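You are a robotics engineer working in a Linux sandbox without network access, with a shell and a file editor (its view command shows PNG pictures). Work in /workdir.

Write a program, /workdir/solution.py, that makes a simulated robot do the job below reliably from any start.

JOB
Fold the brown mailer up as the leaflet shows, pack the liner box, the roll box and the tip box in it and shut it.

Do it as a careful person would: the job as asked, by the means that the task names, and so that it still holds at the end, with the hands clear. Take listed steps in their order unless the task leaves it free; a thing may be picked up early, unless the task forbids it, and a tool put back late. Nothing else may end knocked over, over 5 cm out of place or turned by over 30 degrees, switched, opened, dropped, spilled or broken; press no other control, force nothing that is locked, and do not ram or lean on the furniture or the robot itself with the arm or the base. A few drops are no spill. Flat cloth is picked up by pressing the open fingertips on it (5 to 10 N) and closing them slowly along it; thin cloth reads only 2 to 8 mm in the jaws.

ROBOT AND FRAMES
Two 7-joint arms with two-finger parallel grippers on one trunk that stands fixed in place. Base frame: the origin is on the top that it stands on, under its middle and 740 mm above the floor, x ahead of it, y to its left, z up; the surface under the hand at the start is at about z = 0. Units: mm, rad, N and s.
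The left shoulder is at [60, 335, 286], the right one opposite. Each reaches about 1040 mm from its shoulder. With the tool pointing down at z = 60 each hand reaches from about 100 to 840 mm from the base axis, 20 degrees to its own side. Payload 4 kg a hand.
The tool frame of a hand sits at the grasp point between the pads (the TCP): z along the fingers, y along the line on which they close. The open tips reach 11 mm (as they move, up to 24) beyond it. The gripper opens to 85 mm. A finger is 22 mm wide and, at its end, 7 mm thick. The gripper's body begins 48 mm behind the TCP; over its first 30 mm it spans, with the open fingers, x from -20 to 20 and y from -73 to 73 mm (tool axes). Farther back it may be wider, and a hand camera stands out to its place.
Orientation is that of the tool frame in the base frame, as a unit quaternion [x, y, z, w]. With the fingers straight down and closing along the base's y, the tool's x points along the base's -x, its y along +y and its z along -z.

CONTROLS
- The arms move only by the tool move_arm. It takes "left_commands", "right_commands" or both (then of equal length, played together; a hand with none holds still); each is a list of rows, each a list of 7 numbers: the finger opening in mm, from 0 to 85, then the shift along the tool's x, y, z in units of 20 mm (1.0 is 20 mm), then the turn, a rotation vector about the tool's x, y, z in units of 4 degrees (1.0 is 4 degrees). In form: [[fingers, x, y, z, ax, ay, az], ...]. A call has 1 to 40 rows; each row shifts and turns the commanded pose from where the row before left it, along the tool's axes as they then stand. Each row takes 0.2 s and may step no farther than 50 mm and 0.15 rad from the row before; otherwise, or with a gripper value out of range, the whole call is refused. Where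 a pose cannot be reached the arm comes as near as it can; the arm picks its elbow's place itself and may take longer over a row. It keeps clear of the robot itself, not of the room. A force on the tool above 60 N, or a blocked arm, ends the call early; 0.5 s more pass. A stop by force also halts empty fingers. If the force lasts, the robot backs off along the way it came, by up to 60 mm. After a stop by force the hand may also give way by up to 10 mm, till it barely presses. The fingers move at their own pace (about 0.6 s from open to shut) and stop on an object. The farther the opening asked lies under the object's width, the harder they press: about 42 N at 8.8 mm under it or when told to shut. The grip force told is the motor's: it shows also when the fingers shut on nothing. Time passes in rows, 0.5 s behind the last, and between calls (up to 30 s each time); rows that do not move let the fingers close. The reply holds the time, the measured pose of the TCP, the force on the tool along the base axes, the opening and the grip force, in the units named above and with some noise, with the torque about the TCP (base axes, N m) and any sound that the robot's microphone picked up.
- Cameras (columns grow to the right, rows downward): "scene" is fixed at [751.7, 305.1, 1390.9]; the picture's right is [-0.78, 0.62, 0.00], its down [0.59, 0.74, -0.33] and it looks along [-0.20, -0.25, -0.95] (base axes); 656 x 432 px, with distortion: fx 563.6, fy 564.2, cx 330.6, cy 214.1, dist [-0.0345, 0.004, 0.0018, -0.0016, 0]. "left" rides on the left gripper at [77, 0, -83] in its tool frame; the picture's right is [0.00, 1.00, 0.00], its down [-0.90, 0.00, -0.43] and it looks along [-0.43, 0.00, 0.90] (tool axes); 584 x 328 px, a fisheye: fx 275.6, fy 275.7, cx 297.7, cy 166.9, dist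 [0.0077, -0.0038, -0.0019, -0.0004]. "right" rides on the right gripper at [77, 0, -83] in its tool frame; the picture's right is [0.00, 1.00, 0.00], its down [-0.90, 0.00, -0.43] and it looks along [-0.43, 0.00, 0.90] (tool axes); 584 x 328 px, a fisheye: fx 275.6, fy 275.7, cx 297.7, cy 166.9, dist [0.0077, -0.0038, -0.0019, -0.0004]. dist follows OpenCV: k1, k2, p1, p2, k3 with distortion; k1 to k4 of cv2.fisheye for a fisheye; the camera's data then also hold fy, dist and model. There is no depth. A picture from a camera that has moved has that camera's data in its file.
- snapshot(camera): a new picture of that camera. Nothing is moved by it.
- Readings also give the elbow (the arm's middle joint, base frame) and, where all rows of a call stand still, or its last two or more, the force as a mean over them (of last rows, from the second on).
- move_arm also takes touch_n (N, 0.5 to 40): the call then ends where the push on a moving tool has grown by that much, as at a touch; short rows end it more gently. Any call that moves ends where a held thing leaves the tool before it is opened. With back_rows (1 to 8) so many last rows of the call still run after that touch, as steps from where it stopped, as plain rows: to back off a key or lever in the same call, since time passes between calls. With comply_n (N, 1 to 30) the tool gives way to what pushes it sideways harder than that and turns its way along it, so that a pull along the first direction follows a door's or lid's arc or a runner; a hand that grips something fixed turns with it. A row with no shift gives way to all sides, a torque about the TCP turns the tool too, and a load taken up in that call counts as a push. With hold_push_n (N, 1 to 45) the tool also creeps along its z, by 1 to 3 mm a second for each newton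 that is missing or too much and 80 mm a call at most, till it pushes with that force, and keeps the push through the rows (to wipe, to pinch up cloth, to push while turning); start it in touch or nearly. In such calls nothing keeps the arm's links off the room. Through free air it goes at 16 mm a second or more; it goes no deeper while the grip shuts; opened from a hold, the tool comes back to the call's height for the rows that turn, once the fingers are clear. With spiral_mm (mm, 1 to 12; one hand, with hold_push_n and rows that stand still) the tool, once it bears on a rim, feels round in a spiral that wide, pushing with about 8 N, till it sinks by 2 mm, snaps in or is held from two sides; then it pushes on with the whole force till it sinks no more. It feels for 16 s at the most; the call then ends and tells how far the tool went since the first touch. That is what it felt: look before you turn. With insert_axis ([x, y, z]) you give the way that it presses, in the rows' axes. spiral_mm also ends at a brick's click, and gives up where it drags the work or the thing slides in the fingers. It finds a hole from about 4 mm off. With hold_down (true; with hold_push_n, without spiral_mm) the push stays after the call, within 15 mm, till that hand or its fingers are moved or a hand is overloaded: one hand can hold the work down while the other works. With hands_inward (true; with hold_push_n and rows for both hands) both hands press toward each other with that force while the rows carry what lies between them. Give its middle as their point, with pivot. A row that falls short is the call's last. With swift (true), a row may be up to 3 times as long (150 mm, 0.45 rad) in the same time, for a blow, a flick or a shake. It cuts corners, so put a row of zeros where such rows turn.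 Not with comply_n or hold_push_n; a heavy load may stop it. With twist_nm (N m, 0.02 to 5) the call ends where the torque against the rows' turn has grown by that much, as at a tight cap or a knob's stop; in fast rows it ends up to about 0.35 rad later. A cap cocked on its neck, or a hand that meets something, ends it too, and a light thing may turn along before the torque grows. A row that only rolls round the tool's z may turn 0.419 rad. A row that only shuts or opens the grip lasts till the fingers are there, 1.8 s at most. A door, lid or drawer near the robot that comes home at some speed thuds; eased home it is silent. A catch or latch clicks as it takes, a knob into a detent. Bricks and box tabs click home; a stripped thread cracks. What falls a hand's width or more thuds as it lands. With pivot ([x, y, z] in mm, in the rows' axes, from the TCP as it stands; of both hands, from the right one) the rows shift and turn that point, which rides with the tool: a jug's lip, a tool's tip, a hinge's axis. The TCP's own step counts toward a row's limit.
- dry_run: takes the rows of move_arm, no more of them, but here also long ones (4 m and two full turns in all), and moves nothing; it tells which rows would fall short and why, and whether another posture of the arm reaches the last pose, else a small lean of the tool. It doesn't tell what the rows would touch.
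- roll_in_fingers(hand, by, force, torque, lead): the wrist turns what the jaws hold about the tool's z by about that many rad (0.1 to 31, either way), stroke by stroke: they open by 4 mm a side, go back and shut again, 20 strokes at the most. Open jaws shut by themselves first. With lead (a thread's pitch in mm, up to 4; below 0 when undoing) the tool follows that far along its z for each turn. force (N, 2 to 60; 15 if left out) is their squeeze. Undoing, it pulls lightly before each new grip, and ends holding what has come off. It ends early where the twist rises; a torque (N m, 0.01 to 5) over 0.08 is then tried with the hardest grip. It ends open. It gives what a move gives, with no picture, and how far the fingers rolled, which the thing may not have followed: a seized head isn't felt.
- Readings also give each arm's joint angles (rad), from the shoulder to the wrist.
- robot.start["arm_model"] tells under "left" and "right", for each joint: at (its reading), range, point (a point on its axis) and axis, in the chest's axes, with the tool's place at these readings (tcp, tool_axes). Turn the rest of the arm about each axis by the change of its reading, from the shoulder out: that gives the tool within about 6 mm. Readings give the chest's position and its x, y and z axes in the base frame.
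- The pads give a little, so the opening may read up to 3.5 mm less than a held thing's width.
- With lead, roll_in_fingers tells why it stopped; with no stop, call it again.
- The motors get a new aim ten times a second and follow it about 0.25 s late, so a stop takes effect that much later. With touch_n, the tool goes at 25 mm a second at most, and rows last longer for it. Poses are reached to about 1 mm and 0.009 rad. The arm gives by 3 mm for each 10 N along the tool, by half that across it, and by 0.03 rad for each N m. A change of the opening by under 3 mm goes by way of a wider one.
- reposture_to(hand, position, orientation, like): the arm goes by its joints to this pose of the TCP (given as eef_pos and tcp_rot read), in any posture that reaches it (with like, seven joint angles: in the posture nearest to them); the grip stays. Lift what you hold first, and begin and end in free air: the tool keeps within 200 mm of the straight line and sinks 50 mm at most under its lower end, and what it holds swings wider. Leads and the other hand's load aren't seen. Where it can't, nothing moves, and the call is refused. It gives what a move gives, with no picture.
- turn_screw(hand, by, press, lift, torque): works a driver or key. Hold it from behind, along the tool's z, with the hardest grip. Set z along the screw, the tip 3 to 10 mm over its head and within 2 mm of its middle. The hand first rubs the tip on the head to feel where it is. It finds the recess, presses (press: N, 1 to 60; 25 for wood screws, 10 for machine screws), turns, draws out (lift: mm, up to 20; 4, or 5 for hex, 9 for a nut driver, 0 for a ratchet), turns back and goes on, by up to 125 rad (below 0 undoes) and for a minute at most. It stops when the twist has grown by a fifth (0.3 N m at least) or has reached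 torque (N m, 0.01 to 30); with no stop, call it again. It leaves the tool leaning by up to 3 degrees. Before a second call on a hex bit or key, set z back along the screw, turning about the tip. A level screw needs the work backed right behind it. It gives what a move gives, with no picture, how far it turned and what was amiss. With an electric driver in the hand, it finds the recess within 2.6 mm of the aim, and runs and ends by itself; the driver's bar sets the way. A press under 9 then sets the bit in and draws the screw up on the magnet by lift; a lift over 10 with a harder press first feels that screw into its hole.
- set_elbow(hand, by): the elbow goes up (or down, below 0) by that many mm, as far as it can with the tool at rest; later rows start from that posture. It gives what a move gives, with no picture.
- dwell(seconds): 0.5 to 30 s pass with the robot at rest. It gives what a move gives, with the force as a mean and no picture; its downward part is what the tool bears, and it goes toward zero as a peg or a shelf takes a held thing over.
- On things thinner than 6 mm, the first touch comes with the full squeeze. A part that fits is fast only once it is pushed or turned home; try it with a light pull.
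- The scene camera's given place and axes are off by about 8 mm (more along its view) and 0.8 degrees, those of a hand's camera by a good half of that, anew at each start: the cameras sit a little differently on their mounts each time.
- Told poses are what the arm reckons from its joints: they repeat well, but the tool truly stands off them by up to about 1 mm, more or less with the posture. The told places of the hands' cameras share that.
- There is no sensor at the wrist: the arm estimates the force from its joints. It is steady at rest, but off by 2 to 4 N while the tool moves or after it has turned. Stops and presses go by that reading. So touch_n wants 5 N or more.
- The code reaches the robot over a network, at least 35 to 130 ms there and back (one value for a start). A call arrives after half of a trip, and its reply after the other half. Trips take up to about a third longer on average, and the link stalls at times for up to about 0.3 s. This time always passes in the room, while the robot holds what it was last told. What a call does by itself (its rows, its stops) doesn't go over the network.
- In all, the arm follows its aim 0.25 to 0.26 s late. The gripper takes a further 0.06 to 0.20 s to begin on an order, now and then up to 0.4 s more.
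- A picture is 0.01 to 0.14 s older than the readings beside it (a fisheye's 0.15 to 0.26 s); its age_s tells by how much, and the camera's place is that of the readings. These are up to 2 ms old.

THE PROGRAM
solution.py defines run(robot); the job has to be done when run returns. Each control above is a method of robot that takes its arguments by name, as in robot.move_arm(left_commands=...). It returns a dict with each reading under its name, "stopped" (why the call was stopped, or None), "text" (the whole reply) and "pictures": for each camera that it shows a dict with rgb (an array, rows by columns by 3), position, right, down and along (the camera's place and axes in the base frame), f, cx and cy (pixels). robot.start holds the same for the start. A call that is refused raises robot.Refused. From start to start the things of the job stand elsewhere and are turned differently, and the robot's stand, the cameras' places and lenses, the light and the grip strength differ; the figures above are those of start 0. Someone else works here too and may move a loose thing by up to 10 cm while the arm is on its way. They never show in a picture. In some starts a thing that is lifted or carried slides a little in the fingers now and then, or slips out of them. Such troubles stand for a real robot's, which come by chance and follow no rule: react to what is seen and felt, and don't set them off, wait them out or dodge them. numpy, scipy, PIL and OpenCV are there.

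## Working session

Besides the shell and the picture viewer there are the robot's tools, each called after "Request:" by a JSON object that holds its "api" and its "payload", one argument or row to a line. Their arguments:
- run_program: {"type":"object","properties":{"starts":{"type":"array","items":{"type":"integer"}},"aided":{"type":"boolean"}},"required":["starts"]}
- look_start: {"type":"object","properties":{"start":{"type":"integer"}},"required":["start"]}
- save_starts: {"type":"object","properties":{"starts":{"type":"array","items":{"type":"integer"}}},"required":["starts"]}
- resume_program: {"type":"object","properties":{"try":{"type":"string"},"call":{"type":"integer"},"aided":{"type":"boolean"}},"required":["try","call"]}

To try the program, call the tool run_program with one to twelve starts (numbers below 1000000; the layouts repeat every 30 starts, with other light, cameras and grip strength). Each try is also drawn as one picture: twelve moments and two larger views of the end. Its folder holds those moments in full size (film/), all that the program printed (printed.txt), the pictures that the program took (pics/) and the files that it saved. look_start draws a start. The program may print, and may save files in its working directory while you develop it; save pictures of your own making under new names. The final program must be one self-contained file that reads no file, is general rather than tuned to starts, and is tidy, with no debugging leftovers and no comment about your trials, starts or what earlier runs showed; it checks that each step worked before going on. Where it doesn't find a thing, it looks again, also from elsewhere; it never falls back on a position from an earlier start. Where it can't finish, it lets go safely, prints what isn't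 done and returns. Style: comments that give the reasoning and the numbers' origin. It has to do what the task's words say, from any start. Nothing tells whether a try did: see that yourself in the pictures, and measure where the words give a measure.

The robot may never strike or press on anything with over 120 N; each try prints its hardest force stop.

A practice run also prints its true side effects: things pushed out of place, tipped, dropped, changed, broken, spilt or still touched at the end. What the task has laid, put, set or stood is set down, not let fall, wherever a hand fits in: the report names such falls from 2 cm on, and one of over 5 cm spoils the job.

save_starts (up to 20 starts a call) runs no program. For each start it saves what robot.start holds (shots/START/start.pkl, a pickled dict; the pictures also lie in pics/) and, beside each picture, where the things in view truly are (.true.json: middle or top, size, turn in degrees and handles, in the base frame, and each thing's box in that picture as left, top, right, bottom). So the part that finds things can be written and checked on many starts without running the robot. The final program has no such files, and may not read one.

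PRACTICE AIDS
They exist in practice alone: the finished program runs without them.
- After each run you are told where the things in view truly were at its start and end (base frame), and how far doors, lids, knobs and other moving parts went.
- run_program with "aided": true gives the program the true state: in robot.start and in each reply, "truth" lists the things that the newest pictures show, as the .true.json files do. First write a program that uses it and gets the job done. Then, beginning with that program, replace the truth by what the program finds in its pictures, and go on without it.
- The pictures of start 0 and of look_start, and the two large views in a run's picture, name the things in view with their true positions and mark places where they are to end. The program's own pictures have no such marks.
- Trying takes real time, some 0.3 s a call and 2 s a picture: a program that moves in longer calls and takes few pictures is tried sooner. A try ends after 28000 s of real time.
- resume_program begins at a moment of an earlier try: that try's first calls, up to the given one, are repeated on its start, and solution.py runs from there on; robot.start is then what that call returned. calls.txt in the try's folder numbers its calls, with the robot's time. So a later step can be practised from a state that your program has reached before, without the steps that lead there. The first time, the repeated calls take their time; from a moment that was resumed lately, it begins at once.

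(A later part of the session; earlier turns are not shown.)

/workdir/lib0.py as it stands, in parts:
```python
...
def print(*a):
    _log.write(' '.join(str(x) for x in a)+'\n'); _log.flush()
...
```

View /workdir/v/a.png

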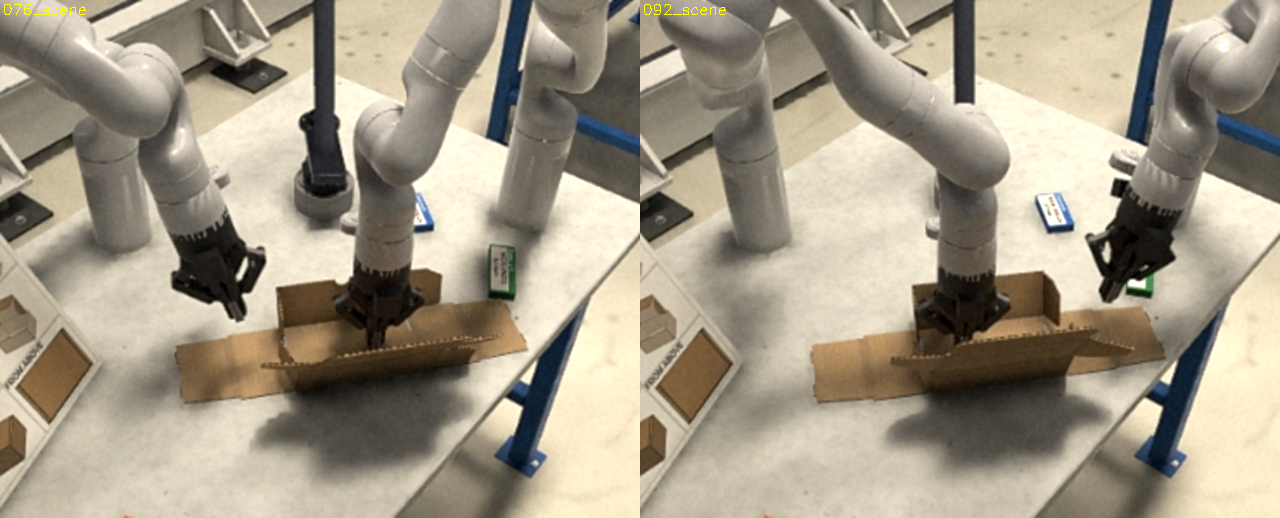

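```bash
cd /workdir && ls && cat lib0.py lib1.py
```

```text
geo.py
geo0.py
lay.py
lg
lib0.py
lib1.py
mont.py
pics
runs
shots
solution.py
stages.py
start0
t1.py
tab.py
v
vis.py
import numpy as np, cv2, json, time
from scipy.spatial.transform import Rotation as Rot
np.set_printoptions(precision=1,suppress=True,linewidth=200)
H=('left','right')
def unit(v): v=np.asarray(v,float); return v/np.linalg.norm(v)
def frame(z,x):
    z=unit(z); x=np.asarray(x,float); x=unit(x-z*(x@z)); return np.column_stack([x,np.cross(z,x),z])
def rot(axis,deg): return Rot.from_rotvec(unit(axis)*np.radians(deg)).as_matrix()
def Rx(d): return rot([1,0,0],d)
def Ry(d): return rot([0,1,0],d)
def Rz(d): return rot([0,0,1],d)
def V(*a): return np.array(a,float)
def sind(a): return np.sin(np.radians(a))
def cosd(a): return np.cos(np.radians(a))
def down(xdeg): return frame([0,0,-1],[cosd(xdeg),sind(xdeg),0])
def tipz(g):
    return float(np.interp(g,[0,10,20,30,40,50,60,70,80,85],[24.2,24.1,23.6,22.8,21.7,20.1,18.1,15.6,12.5,10.8]))
class Rig:
    """poses in work frame (o,W)"""
    def __init__(s,robot):
        s.r=robot; s.last=robot.start; s.o=np.zeros(3); s.W=np.eye(3); s.p={}; s.R={}; s.g={}; s.n=0
        for h in H: s.sync(h); s.g[h]=min(85,max(0,robot.start[h+'_finger_gap']))
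    def sync(s,h):
        s.p[h]=np.array(s.last[h+'_eef_pos']); s.R[h]=Rot.from_quat(s.last[h+'_tcp_rot']).as_matrix()
    def setframe(s,o,yaw): s.o=V(o[0],o[1],0); s.W=Rz(yaw)
    def cmd(s,h): return s.W.T@(s.p[h]-s.o), s.W.T@s.R[h], s.g[h]
    def meas(s,h): return s.W.T@(np.array(s.last[h+'_eef_pos'])-s.o), s.W.T@Rot.from_quat(s.last[h+'_tcp_rot']).as_matrix()
    def force(s,h): return s.W.T@np.array(s.last[h+'_contact_force'])
    def play(s,step=40,ang=0.13,quiet=False,**kw):
        paths={h:kw.pop(h) for h in H if h in kw}
        n=max(len(v) for v in paths.values()); rows={h:[] for h in paths}
        for i in range(n):
            seg={};m=1
            for h,v in paths.items():
                p,R,g=v[min(i,len(v)-1)]; p=s.o+s.W@p; R=s.W@R
                rv=Rot.from_matrix(s.R[h].T@R).as_rotvec(); seg[h]=(p,R,g,rv)
                m=max(m,int(np.ceil(max(np.linalg.norm(p-s.p[h])/step,np.linalg.norm(rv)/ang))))
            for h,(p,R,g,rv) in seg.items():
                Rc=s.R[h]
                for k in range(m):
                    gg=s.g[h]+(g-s.g[h])*(k+1)/m
                    rows[h].append([float(a) for a in [gg,*(Rc.T@(p-s.p[h])/m/20),*(np.degrees(rv/m)/4)]])
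                    Rc=Rc@Rot.from_rotvec(rv/m).as_matrix()
                s.p[h],s.R[h],s.g[h]=p,R,g
        N=len(rows[h])
        for i in range(0,N,40):
            s.last=s.r.move_arm(**{h+'_commands':r[i:i+40] for h,r in rows.items()},**kw); s.n+=1
            extra=[l for l in s.last['text'].split('\n') if not l.startswith(('t:','left_','right_','chest','left joints','right joints'))]
            if extra and not quiet: print('   TEXT',extra)
            if s.last['stopped']: break
        for h in paths:
            p,R=s.meas(h); pc,Rc,g=s.cmd(h)
            if not quiet: print(f'#{s.n} {h[0]} cmd',pc,'err',p-pc,'rot',np.degrees(Rot.from_matrix(R@Rc.T).as_rotvec()),'F',s.force(h),'gap',s.last[h+'_finger_gap'],s.last[h+'_grip_force'],s.last['stopped'] or '')
            if s.last['stopped'] or 'hold_push_n' in kw: s.sync(h)
        return s.last
    def snap(s,cam='scene'):
        s.last=s.r.snapshot(camera=cam); s.n+=1; return s.last
    def dwell(s,t=.5):
        s.last=s.r.dwell(seconds=t); s.n+=1; return s.last
    def truth(s,cam='scene'):
        if cam: s.snap(cam)
        T={t['name'].replace('brown mailer','M').strip():t for t in s.last.get('truth',[])}
        o=''
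        if 'M' in T: m=T['M']; o=f"M {s.W.T@(np.array(m['centre'])-s.o)} yaw {m['yaw']} tilt {m['tilt']} "
        print(f'#{s.n} TRUTH',o,', '.join(f"{''.join(w[0] for w in n.split()[1:]).upper() if len(n.split())>2 else n[2:]} {t['now']:.0f}" for n,t in sorted(T.items()) if 'now' in t))
        return T
def at(P,R,g=0,off=(0,0,0)):
    """TCP pose that puts the tip point (+off in tool axes) at P"""
    return (np.asarray(P,float)-R@(V(0,0,tipz(g))+off),R,g)
_log=open('log.txt','w')
def print(*a):
    _log.write(' '.join(str(x) for x in a)+'\n'); _log.flush()
def frame_from_truth(g):
    T={t['name']:t for t in g.last['truth']}; m=T['brown mailer']
    g.setframe(m['centre'][:2],m['yaw']); g.yaw=m['yaw']
import pickle,glob
class Spy:
    def __init__(s,r,g): s.r=r; s.g=g; s.Refused=r.Refused; s.start=r.start
    def __getattr__(s,k): return getattr(s.r,k)
_states={}
def save(g):
    _states[g.n]={k:pickle.loads(pickle.dumps(v)) for k,v in g.__dict__.items() if k not in('r','last')}
    pickle.dump(_states,open('states.pkl','wb'))
def restore(g,run,call):
    S=pickle.load(open(glob.glob(f'/workdir/runs/{run}*/states.pkl')[0],'rb'))
    _states.update({k:v for k,v in S.items() if k<=call}); g.__dict__.update(S[call])
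for _n in('play','snap','dwell'):
    def _w(f):
        def h(s,*a,**k):
            r=f(s,*a,**k); save(s); return r
        return h
    setattr(Rig,_n,_w(getattr(Rig,_n)))
exec(open('/workdir/lib0.py').read())
import re
def play(s,step=40,ang=0.13,quiet=False,**kw):
    paths={h:kw.pop(h) for h in H if h in kw}
    n=max(len(v) for v in paths.values()); rows={h:[] for h in paths}
    for i in range(n):
        seg={};m=1
        for h,v in paths.items():
            p,R,g=v[min(i,len(v)-1)]; p=s.o+s.W@p; R=s.W@R
            rv=Rot.from_matrix(s.R[h].T@R).as_rotvec(); seg[h]=(p,R,g,rv)
            m=max(m,int(np.ceil(max(np.linalg.norm(p-s.p[h])/step,np.linalg.norm(rv)/ang))))
        for h,(p,R,g,rv) in seg.items():
            Rc=s.R[h]
            for k in range(m):
                gg=s.g[h]+(g-s.g[h])*(k+1)/m
                rows[h].append([float(a) for a in [gg,*(Rc.T@(p-s.p[h])/m/20),*(np.degrees(rv/m)/4)]])
                Rc=Rc@Rot.from_rotvec(rv/m).as_matrix()
            s.p[h],s.R[h],s.g[h]=p,R,g
    N=len(rows[h]); txt=''
    for i in range(0,N,40):
        s.last=s.r.move_arm(**{h+'_commands':r[i:i+40] for h,r in rows.items()},**kw); s.n+=1
        extra=[l for l in s.last['text'].split('\n') if not l.startswith(('t:','left_','right_','chest','left joints','right joints'))]
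        if extra: print('   TEXT',' '.join(extra)[:400]); txt+=' '.join(extra)
        if s.last['stopped']: break
    o=f'#{s.n}'
    for h in H:
        p,R=s.meas(h); pc,Rc,g=s.cmd(h); f=s.force(h)
        if h in paths: o+=f' {h[0].upper()} tip {p+R[:,2]*tipz(s.last[h+"_finger_gap"])} err {p-pc} F {np.round(f).astype(int)}'+(f' gap {s.last[h+"_finger_gap"]} {s.last[h+"_grip_force"]}' if 0.5<s.last[h+"_finger_gap"]<84 else '')
        elif np.linalg.norm(f)>4: o+=f' ({h[0]} F {np.round(f).astype(int)})'
        if s.last['stopped'] or 'measured one' in txt or(h in paths and 'hold_push_n' in kw): s.sync(h)
        elif h in paths and np.linalg.norm(p-pc)>3 and np.linalg.norm(f)<4.5 and np.linalg.norm(p-pc)>np.linalg.norm(f): s.sync(h); o+=' RESYNC'
    if not quiet: print(o,s.state())
    save(s)
    return s.last
Rig.play=play
def state(s):
    T={t['name'].replace('brown mailer','M').strip():t for t in s.last.get('truth',[])}
    o='| '
    if 'M' in T:
        m=T['M']; d=s.W.T@(np.array(m['centre'])-s.o); y=(m['yaw']-np.degrees(np.arctan2(s.W[1,0],s.W[0,0]))+180)%360-180
        if np.abs(d-[0,0,2]).max()>1.2 or abs(y)>.6 or m['tilt']>.6: o+=f"M {np.round(d).astype(int)} y{y:.0f} t{m['tilt']:.0f} "
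    S=s.__dict__.setdefault('ang',{})
    for n,t in sorted(T.items()):
        if 'now' in t:
            k=''.join(w[0] for w in n.split()[1:]).upper() if len(n.split())>2 else n[2:]
            if abs(S.get(k,0)-t['now'])>=1.5: o+=f"{k} {t['now']:.0f} "; S[k]=t['now']
    return o
Rig.state=state
def wait(s,t):
    s.dwell(t); print(f'#{s.n} dwell {t}',*[f'{h[0]} F {np.round(s.force(h)).astype(int)}' for h in H],s.state())
Rig.wait=wait
def truthof(g,name): return {t['name']:t for t in g.last['truth']}[name]
def joints(g):
    if 'left_elbow' in g.last: print('   q',*[np.round(np.array(g.last[h+'_joint angles']),2).tolist() for h in H],*[np.array(g.last[h+'_elbow']) for h in H])
def lean(ax,ay,az):
    u=unit([np.tan(np.radians(ax)),np.tan(np.radians(ay)),1]); a=np.cross([0,0,1],u)
    return (rot(a,np.degrees(np.arccos(u[2]))) if np.linalg.norm(a)>1e-9 else np.eye(3))@down(az)
def split(R,h):
    u=-R[:,2]; a=np.cross([0,0,1],u); n=np.linalg.norm(a); rv=a/n*np.arctan2(n,u[2]) if n>1e-9 else np.zeros(3)
    x=Rot.from_rotvec(-rv).as_matrix()@R[:,0]; az=np.degrees(np.arctan2(x[1],x[0])); lo=-130 if h=='right' else -230
    return rv,(az-lo)%360+lo
def between(g,h,a,b,n=None):
    """poses from a to b, the wrist turning the way round that its last joint allows"""
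    r0,a0=split(g.W@a[1],h); r1,a1=split(g.W@b[1],h); n=n or 1+int(abs(a1-a0)//40)
    return [(a[0]+(b[0]-a[0])*u,g.W.T@Rot.from_rotvec(r0+(r1-r0)*u).as_matrix()@down(a0+(a1-a0)*u),a[2]+(b[2]-a[2])*u) for u in np.linspace(0,1,n+1)[1:]]
def up(pose,z): return (V(pose[0][0],pose[0][1],max(z,pose[0][2])),pose[1],pose[2])
def shift(pose,*d): return (pose[0]+V(*d),pose[1],pose[2])
def route(g,h,pose,z=120):
    a=up(g.cmd(h),z); return [a]+between(g,h,a,up(pose,z))+[pose]
def travel(g,z=120,**kw): g.play(**{h:route(g,h,p,z) for h,p in kw.items()},ang=.145,quiet=True)
def low(P,R,gap=0):
    """pose whose lowest finger corner is at height P[2], tip centre over P"""
    c=np.array([(x,y,z) for x in(-11,11) for y,z in((gap/2+7,0),(-gap/2-7,0),(gap/2+12,-5),(-gap/2-12,-5))])
    return at(V(*P)-V(0,0,(c@R.T)[:,2].min()),R,gap)
def feel(g,h,d,n=6):
    g.play(**{h:[shift(g.cmd(h),*d)]},touch_n=n,step=3); return bool(g.last['stopped'])
def press(g,h,depth=11):
    feel(g,h,(0,0,-14)); g.play(**{h:[shift(g.cmd(h),0,0,-depth)]*3},step=4)
def refit(g):
    for k in range(2):
        T={t['name']:t for t in g.last['truth']}
        if 'brown mailer' in T: break
        g.snap('scene')
    if 'brown mailer' in T: frame_from_truth(g); print('frame',g.o,g.yaw)

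def press(g,h,n=25):
    R=g.cmd(h)[1]
    g.play(**{h:[g.cmd(h)]*8},hold_push_n=n,hold_down=True,insert_axis=[float(a) for a in R.T@V(0,0,-1)])
```

```bash
cd /workdir && cat stages.py solution.py geo.py lg mont.py vis.py
```

```text
exec(open('/workdir/lib1.py').read())
def turn27(g):
    frame_from_truth(g); c0,y0=g.o.copy(),g.yaw
    P=lambda s,x,z:at((s*x,134.5,z),down(90+90*s)); Z=-1.8
    travel(g,200,right=P(1,165,10),left=P(-1,165,10))
    g.play(right=[P(1,165,Z),P(1,124,Z)],left=[P(-1,165,Z),P(-1,124,Z)],step=8)
    for k in range(3):
        path={'left':[],'right':[]}
        for u in np.linspace(k/3,(k+1)/3,7)[1:]:
            c=c0+(V(335,0,0)-c0)*u; W=Rz(y0+(-90-y0)*u)
            for h,s in(('right',1),('left',-1)):
                p,R,_=P(s,124,Z); path[h].append((g.W.T@(c+W@p-g.o),g.W.T@W@R,0))
        g.play(**path)
    g.setframe((335,0),-90)
    g.play(right=[P(1,135,Z),P(1,135,60)],left=[P(-1,135,Z),P(-1,135,60)],step=15); refit(g)
def front(g):
    Hd=low((-10,12,6),lean(10,42,180)); X=-30
    travel(g,80,right=Hd,left=at((X,-139,6),down(90),0,(11,0,0)))
    press(g,'right',40)
    feel(g,'left',(0,0,-12)); z=g.cmd('left')[0][2]-24.2; g.play(left=[shift(g.cmd('left'),0,0,.3)],quiet=True)
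    feel(g,'left',(0,16,0)); y=g.cmd('left')[0][1]+11; print('edge',y,z)
    def A(a,r,ln,n): return at((X,y+71-r*cosd(a)+n*sind(a),z+1.5+r*sind(a)+n*cosd(a)),lean(0,-ln,90),0,(11,0,0))
    g.play(left=[A(0,60,0,-1.2)]*3,step=3)
    g.play(left=[A(a,60+a/60,0,-1.2) for a in range(4,29,8)]); g.play(left=[A(a,60+a/60,0,-1.2) for a in range(36,61,8)])
    g.play(left=[A(60,80,0,-1.2),A(40,90,8,0),A(8,85,15,0)],step=15)
    g.play(left=[A(20,58,15,-1.5)]+[A(a,55,15,-1.5) for a in range(30,146,12)]+[A(145,55,15,-1.5)]*3,step=15)
    g.wait(30)
    g.play(left=[A(a,55,15,-1.5) for a in range(135,50,-12)]+[A(60,100,15,0)],step=20)
    g.play(right=[shift(g.cmd('right'),0,20,70)]); refit(g)
def tip(g,h):
    p,R=g.meas(h); return p+R[:,2]*tipz(g.last[h+'_finger_gap'])
def back(g):
    n=unit([.316,.949,0]); E=V(103,232.7,0); R=down(71.6)
    travel(g,130,left=low((45,-20,6),lean(-10,-15,-90)),right=at(E+9*n+V(0,0,6),R,0,(-11,0,0)))
    press(g,'left',40); joints(g)
    feel(g,'right',(0,0,-12)); g.play(right=[shift(g.cmd('right'),0,0,.3)],quiet=True)
    feel(g,'right',-16*n); e=g.cmd('right')[0]-V(0,0,24.2)-11*n; print('edge',e)
    def A(a,pre): return at(V(e[0],e[1]-102.6,e[2]+1.2)+Rx(a)@(V(0,102.6,-1.2)-pre*n),R,0,(-11,0,0))
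    g.play(right=[A(0,8)]*3,step=3)
    g.play(right=[A(a,8) for a in range(3,22,6)]); g.play(right=[A(a,8) for a in range(27,46,6)])
    B=lambda x,y,z,ax,ay:at((x,y,z),lean(ax,ay,90),0,(-11,0,0))
    g.play(right=[A(45,-10),B(106,248,35,10,12),B(106,245,12,18,22)],step=15); g.snap('scene'); print(g.state())
    def C(r,a,x,ax,ay): return B(x,59+r*cosd(a),1.5+r*sind(a),ax,ay)
    g.play(right=[C(170,6,106,18,22),C(165,15,106,18,24),C(162,28,106,18,28)],step=15)
    g.play(right=[C(158,40,106,18,32),C(152,52,106,18,37)],step=15); g.snap('scene'); print(g.state()); joints(g)
    back2(g)
def back2(g):
    B=lambda x,y,z,ax,ay:at((x,y,z),lean(ax,ay,90),0,(-11,0,0))
    g.play(right=[B(50,152,118,10,37)],step=15)
    g.play(right=[B(45,141,70,10,37),B(45,126,32,10,37)],step=10)
    D=lambda a,r=55,ln=32:B(45,59+r*cosd(a)+1.5*sind(a),r*sind(a)+1.5-1.5*cosd(a),10,ln)
    g.play(right=[D(35,62,37),D(48,58,37),D(62,55,37)],step=10)
    g.play(right=[D(a) for a in range(76,125,12)],step=15)
    g.play(right=[D(136),D(147),D(147),D(147)],step=15); g.snap('scene'); print(g.state())
    g.wait(30)
    g.play(right=[D(a) for a in range(135,70,-12)]+[shift(D(75),0,50,30)],step=20)
    g.play(left=[shift(g.cmd('left'),0,0,100)]); refit(g); g.snap('scene'); print(g.state())
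HAND={1:'right',-1:'left'}
def corners(R): return np.array([(x,y,z) for x in(-11,11) for y,z in((7,0),(-7,0),(12,-5),(-12,-5))])@R.T
def earpose(s,t,a,R,wall=85,r=42,z=22):
    W=Rx(t*wall)@Ry(-s*a); P=V(s*95,t*59,1.5)+W@V(s*r,t*z,-1.5); n=W@V(0,0,-1)
    return at(P-n*(corners(R)@n).min(),R)
def hold(g,s,n=30):
    h=HAND[-s]; travel(g,130,**{h:at((-s*36,0,7),down(-90))}); press(g,h,n)
def ears(g,s,top=152,t_hold=30):
    h=HAND[s]
    for t,leans in((-1,[(8,0)]*2+[(12,0)]*7),(1,[(38,8),(38,5),(35,0),(25,0),(15,-3),(15,-5),(15,-8),(15,-10),(15,-10)])):
        P=[earpose(s,t,a,lean(s*l[0],l[1],-90),wall=80 if a<0 else 85) for a,l in zip((-15,0,25,50,80,110,135,top,top),leans)]
        out=shift(P[0],s*45,0,10)
        g.play(**{h:route(g,h,out,110)+[P[0]]},quiet=True)
        g.play(**{h:P[1:5]},step=15); g.play(**{h:P[5:]},step=15)
        if t_hold: g.wait(t_hold)
        g.play(**{h:P[6:3:-1]+[shift(P[4],s*25,0,0),shift(P[4],s*35,0,70)]},step=25)
def release(g,h): g.play(**{h:[shift(g.cmd(h),0,0,15)]},quiet=True); g.sync(h); g.play(**{h:[up(g.cmd(h),130)]})
exec(open('/workdir/stages.py').read())
def run(robot):
    g=Rig(robot); restore(g,'022',40); refit(g)
    g.play(right=[shift(g.cmd('right'),0,40,0),shift(g.cmd('right'),170,50,30),(V(220,-40,130),lean(10,0,-90),0)][:2]+between(g,'right',shift(g.cmd('right'),170,50,30),(V(220,-60,130),lean(10,0,-90),0)))
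    hold(g,1); ears(g,1); g.snap('scene'); print(g.state()); release(g,'left')
    g.play(left=[(V(-150,-40,130),down(-90),0)],quiet=True)
    hold(g,-1); ears(g,-1,170,0); g.snap('scene'); print(g.state()); joints(g)
import numpy as np, cv2
src=open('/workdir/lib0.py').read().split('class Rig')[0]; exec(src)
def at(P,R,g=0,off=(0,0,0)): return (np.asarray(P,float)-R@(V(0,0,tipz(g))+off),R,g)
def hand_boxes(g):
    t=tipz(g); B=[]   # name,x0,x1,y0,y1,z0,z1 tool frame
    for s in(1,-1):
        def add(n,x,y0,y1,z0,z1): B.append((n,-x,x,*sorted((s*y0,s*y1)),z0,z1))
        add('pad',11,g/2,g/2+7,t-37,t); add('back',11,g/2+7,g/2+12,t-44,t-5)
        w0=g/2+30; w1=np.interp(g,[0,40,85],[62,67,73])
        for k in range(6):
            z1=t-46+(-68-t+46)*k/6; z0=t-46+(-68-t+46)*(k+1)/6; w=w0+(w1-w0)*(k+1)/6
            add('link',14,g/2*(1-k/6),w,z0,z1); add('link',19.5,g/2*(1-k/6),w-14,z0,z1)
        add('link',14,0,w1,-85,-68)
    B+=[('palm',-20,20,-40,40,-80,-48),('cam',0,98,-22,22,-115,-80),('block',-53,0,-25,25,-122,-80),('vis',0,90,-45,45,-181,-136)]
    return B
def hand_sdf(pose,P):
    p,R,g=pose; q=(P-p)@R; D={}
    for n,x0,x1,y0,y1,z0,z1 in hand_boxes(g):
        d=np.maximum(V(x0,y0,z0)-q,q-V(x1,y1,z1)); d=np.linalg.norm(np.maximum(d,0),axis=1)+np.minimum(d.max(1),0); D[n]=min(D.get(n,1e9),d.min())
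    for n,r,z0,z1 in(('body',38,-136,-80),('wrist',46,-350,-136)):
        d=np.stack([np.hypot(q[:,0],q[:,1])-r,np.maximum(z0-q[:,2],q[:,2]-z1)],1); D[n]=(np.linalg.norm(np.maximum(d,0),axis=1)+np.minimum(d.max(1),0)).min()
    return D
def hand_pts(pose):
    p,R,g=pose; P=[]
    for n,x0,x1,y0,y1,z0,z1 in hand_boxes(g):
        P.append(np.stack(np.meshgrid(*[np.linspace(a,b,2+int((b-a)/12)) for a,b in((x0,x1),(y0,y1),(z0,z1))]),-1).reshape(-1,3))
    t=np.linspace(0,6.28,24)
    for z in np.arange(-80,-351,-10): r=38 if z>-136 else 46; P.append(np.stack([r*np.cos(t),r*np.sin(t),z+0*t],1))
    return np.vstack(P)@R.T+p
def fill(poly,st=4):
    poly=np.array(poly,float); lo,hi=poly.min(0),poly.max(0)
    G=np.stack(np.meshgrid(np.arange(lo[0],hi[0],st),np.arange(lo[1],hi[1],st)),-1).reshape(-1,2)
    G=[q for q in G if cv2.pointPolygonTest(poly.astype(np.float32),tuple(map(float,q)),False)>=0]
    for a,b in zip(poly,np.roll(poly,-1,0)): G+=list(np.linspace(a,b,2+int(np.linalg.norm(b-a)/2)))
    G=np.array(G); return np.column_stack([G,np.full(len(G),1.5)])
def rect(x0,x1,y0,y1): return[(x0,y0),(x1,y0),(x1,y1),(x0,y1)]
PAN={'B':(None,None,None,rect(-98,98,-59,59)),'FW':('B',(0,-59),(-1,0),rect(-96.5,96.5,-130,-59)),'BW':('B',(0,59),(1,0),rect(-96.5,96.5,59,130)),
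 'lid':('BW',(0,130.1),(1,0),rect(-87,87,130,244.6)),'TF':('lid',(0,244.6),(1,0),[(-83,244.6),(83,244.6),(83,295),(70,309),(-70,309),(-83,295)])}
for s,n in((1,'R'),(-1,'L')):
    m=lambda P,t=1:[(s*x,t*y) for x,y in P]; ear=[(95,62),(150,62),(150,112),(125,126),(95,129)]
    PAN[n+'FE']=('FW',(95*s,0),(0,-s),m(ear,-1)); PAN[n+'BE']=('BW',(95*s,0),(0,-s),m(ear))
    PAN[n+'LW']=('lid',(87*s,0),(0,-s),m([(87,133),(100,135),(125,150),(150,182),(150,217),(87,238)]))
    PAN[n+'OW']=('B',(98.3*s,0),(0,-s),m(rect(98.3,169.3,-60,60))); PAN[n+'WT']=(n+'OW',(169.3*s,0),(0,-s),m(rect(169.3,176,-57,57)))
    PAN[n+'IW']=(n+'WT',(176*s,0),(0,-s),m([(176,-57),(246.5,-53),(246.5,53),(176,57)]))
PTS={k:fill(v[3]) for k,v in PAN.items()}
def move(k,P,A):
    while PAN[k][0]:
        par,o,ax,_=PAN[k]; o=V(*o,1.5); P=(P-o)@rot([*ax,0],A.get(k,A.get(k[1:],0))).T+o; k=par
    return P
def clear(pose,A,lim=8,skip=()):
    o=[]
    for k in PAN:
        if k in skip or k=='B': continue
        D=hand_sdf(pose,move(k,PTS[k],A))
        o+=[f'{k}:{n} {d-1.5:.0f}' for n,d in D.items() if d-1.5<lim and(n!='back' or d<D['pad']-1)]
    P=hand_pts(pose); s=-(P-pose[0])@pose[1][:,2]; z=P[s>20,2].min()
    if z<lim+3:o.append(f'table {z:.0f}')
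    return ', '.join(o)
def hh(a,b):
    D=hand_sdf(a,hand_pts(b)); n=min(D,key=D.get); return f'HH {n} {D[n]:.0f}'
def lean(ax,ay,az):
    """hand whose body leans ax deg toward +X and ay toward +Y, camera azimuth az"""
    u=unit([np.tan(np.radians(ax)),np.tan(np.radians(ay)),1]); a=np.cross([0,0,1],u)
    return (rot(a,np.degrees(np.arccos(u[2]))) if np.linalg.norm(a)>1e-9 else np.eye(3))@down(az)
def wrist(pose,h,c=(335,0)):
    p,R,g=pose; w=p-309.5*R[:,2]; b=V(c[0]+w[1],c[1]-w[0],w[2]); return f'W{np.round(b).astype(int)} d{np.linalg.norm(b-V(60,335 if h=="left" else -335,286)):.0f}'
#!/bin/bash
cat $(ls -d /workdir/runs/* | tail -1)/log.txt | sed -E 's/ +/ /g; s/\[ /[/g; s/ \]/]/g; s/the force on the tool changed.*/touch/'
import sys,glob,cv2,numpy as np
# mont.py run cam [first last] [crop x0 y0 x1 y1] 
run=sorted(glob.glob('runs/*'))[-1] if sys.argv[1]=='-' else glob.glob('runs/'+sys.argv[1]+'*')[0]
f=sorted(glob.glob(f'{run}/pics/*{sys.argv[2]}.png')); a=[int(x) for x in sys.argv[3:]]
f=f[a[0]:(a[1] or None)] if a else f
o=[]
for x in f:
    im=cv2.imread(x)
    if len(a)>2: im=im[a[3]:a[5],a[2]:a[4]]
    w=440 if len(f)>4 else 640
    im=cv2.resize(im,(w,int(w*im.shape[0]/im.shape[1])),interpolation=cv2.INTER_CUBIC)
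    im=cv2.resize(im,(w,o[0].shape[0])) if o else im
    im=np.clip(im*1.3,0,255).astype(np.uint8)
    cv2.putText(im,x.split('/')[-1][:-4],(2,14),0,.5,(0,255,255),1); o.append(im)
k=3 if len(f)>4 else min(2,len(f))
while len(o)%k: o.append(o[0]*0)
cv2.imwrite('v/a.png',np.vstack([np.hstack(o[i:i+k]) for i in range(0,len(o),k)]))
import numpy as np, cv2, json, glob
def load(f):
    d=json.load(open(f[:-4]+'.json')); d['rgb']=cv2.imread(f)[:,:,::-1]; return d
def project(c,P):
    P=np.asarray(P,float); A=np.array([c['right'],c['down'],c['along']]); q=(P-np.array(c['position']))@A.T
    k=c['dist']
    if c['model']=='fisheye':
        r=np.hypot(q[...,0],q[...,1])+1e-9; t=np.arctan2(r,q[...,2]); t2=t*t
        s=t*(1+t2*(k[0]+t2*(k[1]+t2*(k[2]+t2*k[3]))))/r
        x,y=q[...,0]*s,q[...,1]*s
    else:
        a,b=q[...,0]/q[...,2],q[...,1]/q[...,2]; r2=a*a+b*b; s=1+r2*(k[0]+r2*(k[1]+r2*k[4]))
        x=a*s+2*k[2]*a*b+k[3]*(r2+2*a*a); y=b*s+k[2]*(r2+2*b*b)+2*k[3]*a*b
    return np.stack([c['cx']+c['f']*x,c['cy']+c['fy']*y],-1)
def ortho(c,o,X,Y,xr,yr,res):
    xs=np.arange(xr[0],xr[1],res); ys=np.arange(yr[1],yr[0],-res)
    P=o+xs[None,:,None]*X+ys[:,None,None]*Y
    uv=project(c,P).astype(np.float32)
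    return cv2.remap(np.ascontiguousarray(c['rgb']),uv[...,0],uv[...,1],cv2.INTER_CUBIC)
def grid(im,xr,yr,res,st=10):
    im=im.copy(); ov=im.copy()
    for x in range(int(np.ceil(xr[0]/st)*st),xr[1],st):
        u=int(round((x-xr[0])/res)); cv2.line(ov,(u,0),(u,im.shape[0]),(0,255,255) if x%50==0 else (255,255,255),1)
    for y in range(int(np.ceil(yr[0]/st)*st),yr[1],st):
        v=int(round((yr[1]-y)/res)); cv2.line(ov,(0,v),(im.shape[1],v),(0,255,255) if y%50==0 else (255,255,255),1)
    im=cv2.addWeighted(im,.8,ov,.2,0)
    for x in range(int(np.ceil(xr[0]/50)*50),xr[1],50): cv2.putText(im,str(x),(int((x-xr[0])/res),12),0,.45,(255,255,0),1)
    for y in range(int(np.ceil(yr[0]/50)*50),yr[1],50): cv2.putText(im,str(y),(0,int((yr[1]-y)/res)),0,.45,(255,255,0),1)
    return im
```

View /workdir/start0/pics/000_scene.png

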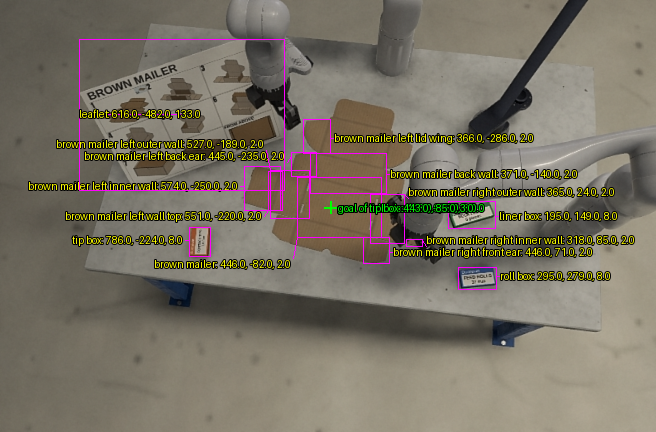

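```bash
cd /workdir && ls runs | tail -8 && ./lg && ls runs/023*/ runs/023*/film; cat shots/27/pics/000_scene.true.json | head -c 5000
```

```text
016_start11
017_start27
018_start27
019_start27
020_start27
021_start27
022_start27
023_start27
frame [337. -2. 0.] -88.0
#41 R tip [215.4 -59.9 107.9] err [-0.5 0.1 1.7] F [-4 -2 -6] | BW 76 
#43 L tip [-34.4 -0.2 2.1] err [1.6 -0.2 -4.9] F [-7 -5 31] (r F [-4 -1 -5]) | 
#45 (l F [-6 -4 30]) R tip [115.5 -22. 28.6] err [-0.8 0.2 1.8] F [-2 -2 -4] | FW 92 RFE 78 
#46 (l F [-6 -4 30]) R tip [65.3 -27.6 27.8] err [-0.1 -0. 1.5] F [-2 0 -4] | FW 80 RFE 146 
#47 dwell 30 l F [-4 -3 28] r F [-2 0 -3] | 
#48 (l F [-5 -3 30]) R tip [150.9 -22.2 98.5] err [-0.3 -0. 1.7] F [-2 -2 -4] | RFE 87 
#50 (l F [-12 -1 28]) R tip [116.3 20.4 28.4] err [0.3 -1.5 1.6] F [-2 -4 -3] | M [-7 5 2] y4 t0 BW 81 RBE 64 RLW 9 
#51 (l F [-11 0 30]) R tip [64.2 28.7 27.6] err [-0.5 -0.1 1.4] F [-2 -3 -4] | M [-7 5 2] y4 t0 BW 70 RBE 126 
#52 dwell 30 l F [-10 0 29] r F [-3 -2 -3] | M [-5 5 2] y5 t0 
#53 (l F [-10 0 29]) R tip [151. 21.4 98.8] err [0.1 -0.6 2.] F [-3 -2 -4] | M [-5 5 2] y5 t0 RBE 75 
| M [-5 5 2] y5 t0 
#56 L tip [-34.3 0. 106.3] err [0.3 1.1 0.5] F [0 1 2] (r F [-3 -1 -3]) | M [-5 5 2] y5 t0 
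#59 R tip [36.3 -0.4 2.1] err [0.1 -0.4 -4.9] F [4 -4 30] | M [-5 5 2] y5 t0 
 TEXT left hand out of reach, approached as far as the arm can: row 5 (row 5: joint 4 at its end (1 is at the shoulder); short by 28.0 mm and 0.0 rad)
#61 L tip [-115.7 -21.3 26.8] err [0.4 0.7 0.] F [-3 -1 2] (r F [7 -2 30]) | M [0 8 2] y7 t0 FW 75 LFE 77 
#62 L tip [-56.1 -39.5 25.] err [-0.1 0.8 -0.2] F [-2 0 2] (r F [6 -2 30]) | M [0 8 2] y7 t0 FW 68 LFE 158 
#63 L tip [-151.3 -21. 96.2] err [-0.2 1. -0.6] F [1 0 2] (r F [6 -2 29]) | M [0 8 2] y7 t0 LFE 81 
#65 L tip [-116.4 22.6 26.7] err [-0.4 0.5 -0.1] F [-1 1 1] (r F [5 2 30]) | M [1 12 2] y2 t0 BW 91 LBE 76 LLW -15 
#66 L tip [-55.9 41.2 25.1] err [-0. 0.1 0.] F [-2 0 3] (r F [5 2 30]) | M [1 12 2] y2 t0 BW 72 LBE 152 lid -13 
#67 L tip [-151. 22.4 96.5] err [-0.1 0.2 -0.4] F [-1 0 1] (r F [6 2 30]) | M [1 12 2] y2 t0 LBE 78 
| M [1 12 2] y2 t0 
runs/023_start27/:
calls.txt
film
film.png
log.txt
pics
printed.txt
solution.py
states.pkl

runs/023_start27/film:
00_92s.png
01_98s.png
02_134s.png
03_145s.png
04_155s.png
05_187s.png
06_227s.png
07_229s.png
08_243s.png
09_256s.png
10_256s.png
11_256s.png
{"time_s": 0.0, "things": [{"name": "brown mailer", "centre": [315.0, -7.0, 2.0], "size": [196.0, 118.0, 3.0], "yaw": -126.0, "tilt": 0, "foot_top_z": [0.0, 3.0], "box": [302, 166, 394, 225]}, {"name": "liner box", "centre": [215.0, 253.0, 8.0], "size": [110.0, 40.0, 16.0], "yaw": -14.0, "tilt": 0, "foot_top_z": [0.0, 16.0], "box": [432, 143, 449, 176]}, {"name": "brown mailer inside", "top": [318.0, -10.0, 3.0], "size": [152.0, 91.0], "yaw": -126.0}, {"name": "roll box", "centre": [52.0, 146.0, 8.0], "size": [85.0, 44.0, 16.0], "yaw": 5.0, "tilt": 0, "foot_top_z": [0.0, 16.0], "box": [379, 111, 401, 135]}, {"name": "tip box", "centre": [642.0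, -301.0, 8.0], "size": [75.0, 46.0, 16.0], "yaw": 150.0, "tilt": 0, "foot_top_z": [0.0, 16.0], "box": [202, 298, 243, 341]}, {"name": "brown mailer tuck flap", "centre": [539.0, -169.0, 2.0], "handles": [[559.0, -183.0, 2.0]], "moves": "turns", "axis": [-0.59, -0.81, 0.0], "pivot": [513.0, -151.0, 2.0], "now": -0.0, "shut_open": [90.0, 0.0], "box": [251, 248, 327, 298]}, {"name": "brown mailer right lid wing", "centre": [400.0, -209.0, 2.0], "handles": [[393.0, -238.0, 2.0]], "moves": "turns", "axis": [-0.81, 0.59, 0.0], "pivot": [414.0, -187.0, 2.0], "now": 0.0, "shut_open": [90.0, 0.0], "box": [248, 212, 289, 245]}, {"name": "brown mailer lid", "centre": [467.0, -117.0, 2.0], "moves": "turns", "axis": [-0.59, -0.81, 0.0], "pivot": [420.0, -83.0, 2.0], "now": -0.0, "shut_open": [90.0, 0.0], "box": [262, 214, 355, 280]}, {"name": "brown mailer left inner wall", "centre": [438.0, 164.0, 2.0], "handles": [[454.0, 186.0, 2.0]], "moves": "turns", "axis": [0.81, -0.59, 0.0], "pivot": [418.0, 135.0, 2.0], "now": -0.0, "shut_open": [90.0, 0.0], "box": [403, 206, 448, 249]}, {"name": "brown mailer left wall top", "centre": [416.0, 133.0, 2.0], "moves": "turns", "axis": [0.81, -0.59, 0.0], "pivot": [414.0, 130.0, 2.0], "now": -0.0, "shut_open": [90.0, 0.0], "box": [401, 205, 422, 237]}, {"name": "brown mailer left outer wall", "centre": [393.0, 101.0, 2.0], "moves": "turns", "axis": [0.81, -0.59, 0.0], "pivot": [372.0, 72.0, 2.0], "now": -0.0, "shut_open": [90.0, 0.0], "box": [373, 193, 421, 237]}, {"name": "brown mailer left front ear", "centre": [310.0, 146.0, 2.0], "handles": [[325.0, 160.0, 2.0]], "moves": "turns", "axis": [0.81, -0.59, 0.0], "pivot": [293.0, 125.0, 2.0], "now": -0.0, "shut_open": [90.0, 0.0], "box": [394, 177, 422, 200]}, {"name": "brown mailer left back ear",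 "centre": [461.0, 37.0, 2.0], "handles": [[470.0, 55.0, 2.0]], "moves": "turns", "axis": [0.81, -0.59, 0.0], "pivot": [447.0, 14.0, 2.0], "now": 0.0, "shut_open": [90.0, 0.0], "box": [358, 225, 391, 250]}, {"name": "brown mailer right back ear", "centre": [319.0, -160.0, 2.0], "handles": [[304.0, -175.0, 2.0]], "moves": "turns", "axis": [-0.81, 0.59, 0.0], "pivot": [336.0, -140.0, 2.0], "now": 0.0, "shut_open": [90.0, 0.0], "box": [273, 188, 302, 212]}, {"name": "brown mailer back wall", "centre": [391.0, -63.0, 2.0], "moves": "turns", "axis": [-0.59, -0.81, 0.0], "pivot": [363.0, -42.0, 2.0], "now": -0.0, "shut_open": [90.0, 0.0], "box": [287, 194, 371, 245]}, {"name": "brown mailer left lid wing", "centre": [533.0, -25.0, 2.0], "handles": [[558.0, -9.0, 2.0]], "moves": "turns", "axis": [0.81, -0.59, 0.0], "pivot": [516.0, -46.0, 2.0], "now": 0.0, "shut_open": [90.0, 0.0], "box": [331, 244, 368, 283]}]}
```

```bash
cd /workdir && python3 -c "
import cv2,numpy as np
im=cv2.imread('runs/023_start27/film.png'); print(im.shape)
im=cv2.imread('runs/023_start27/film/11_256s.png'); print(im.shape)
"; cat runs/023_start27/calls.txt | tail -5 | cut -c1-200; cat runs/023_start27/printed.txt
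```

```text
(1000, 1280, 3)
(400, 640, 3)
64 249.6 s move_arm
65 251.8 s move_arm
66 253.8 s move_arm
67 256.1 s move_arm
68 256.2 s snapshot
```

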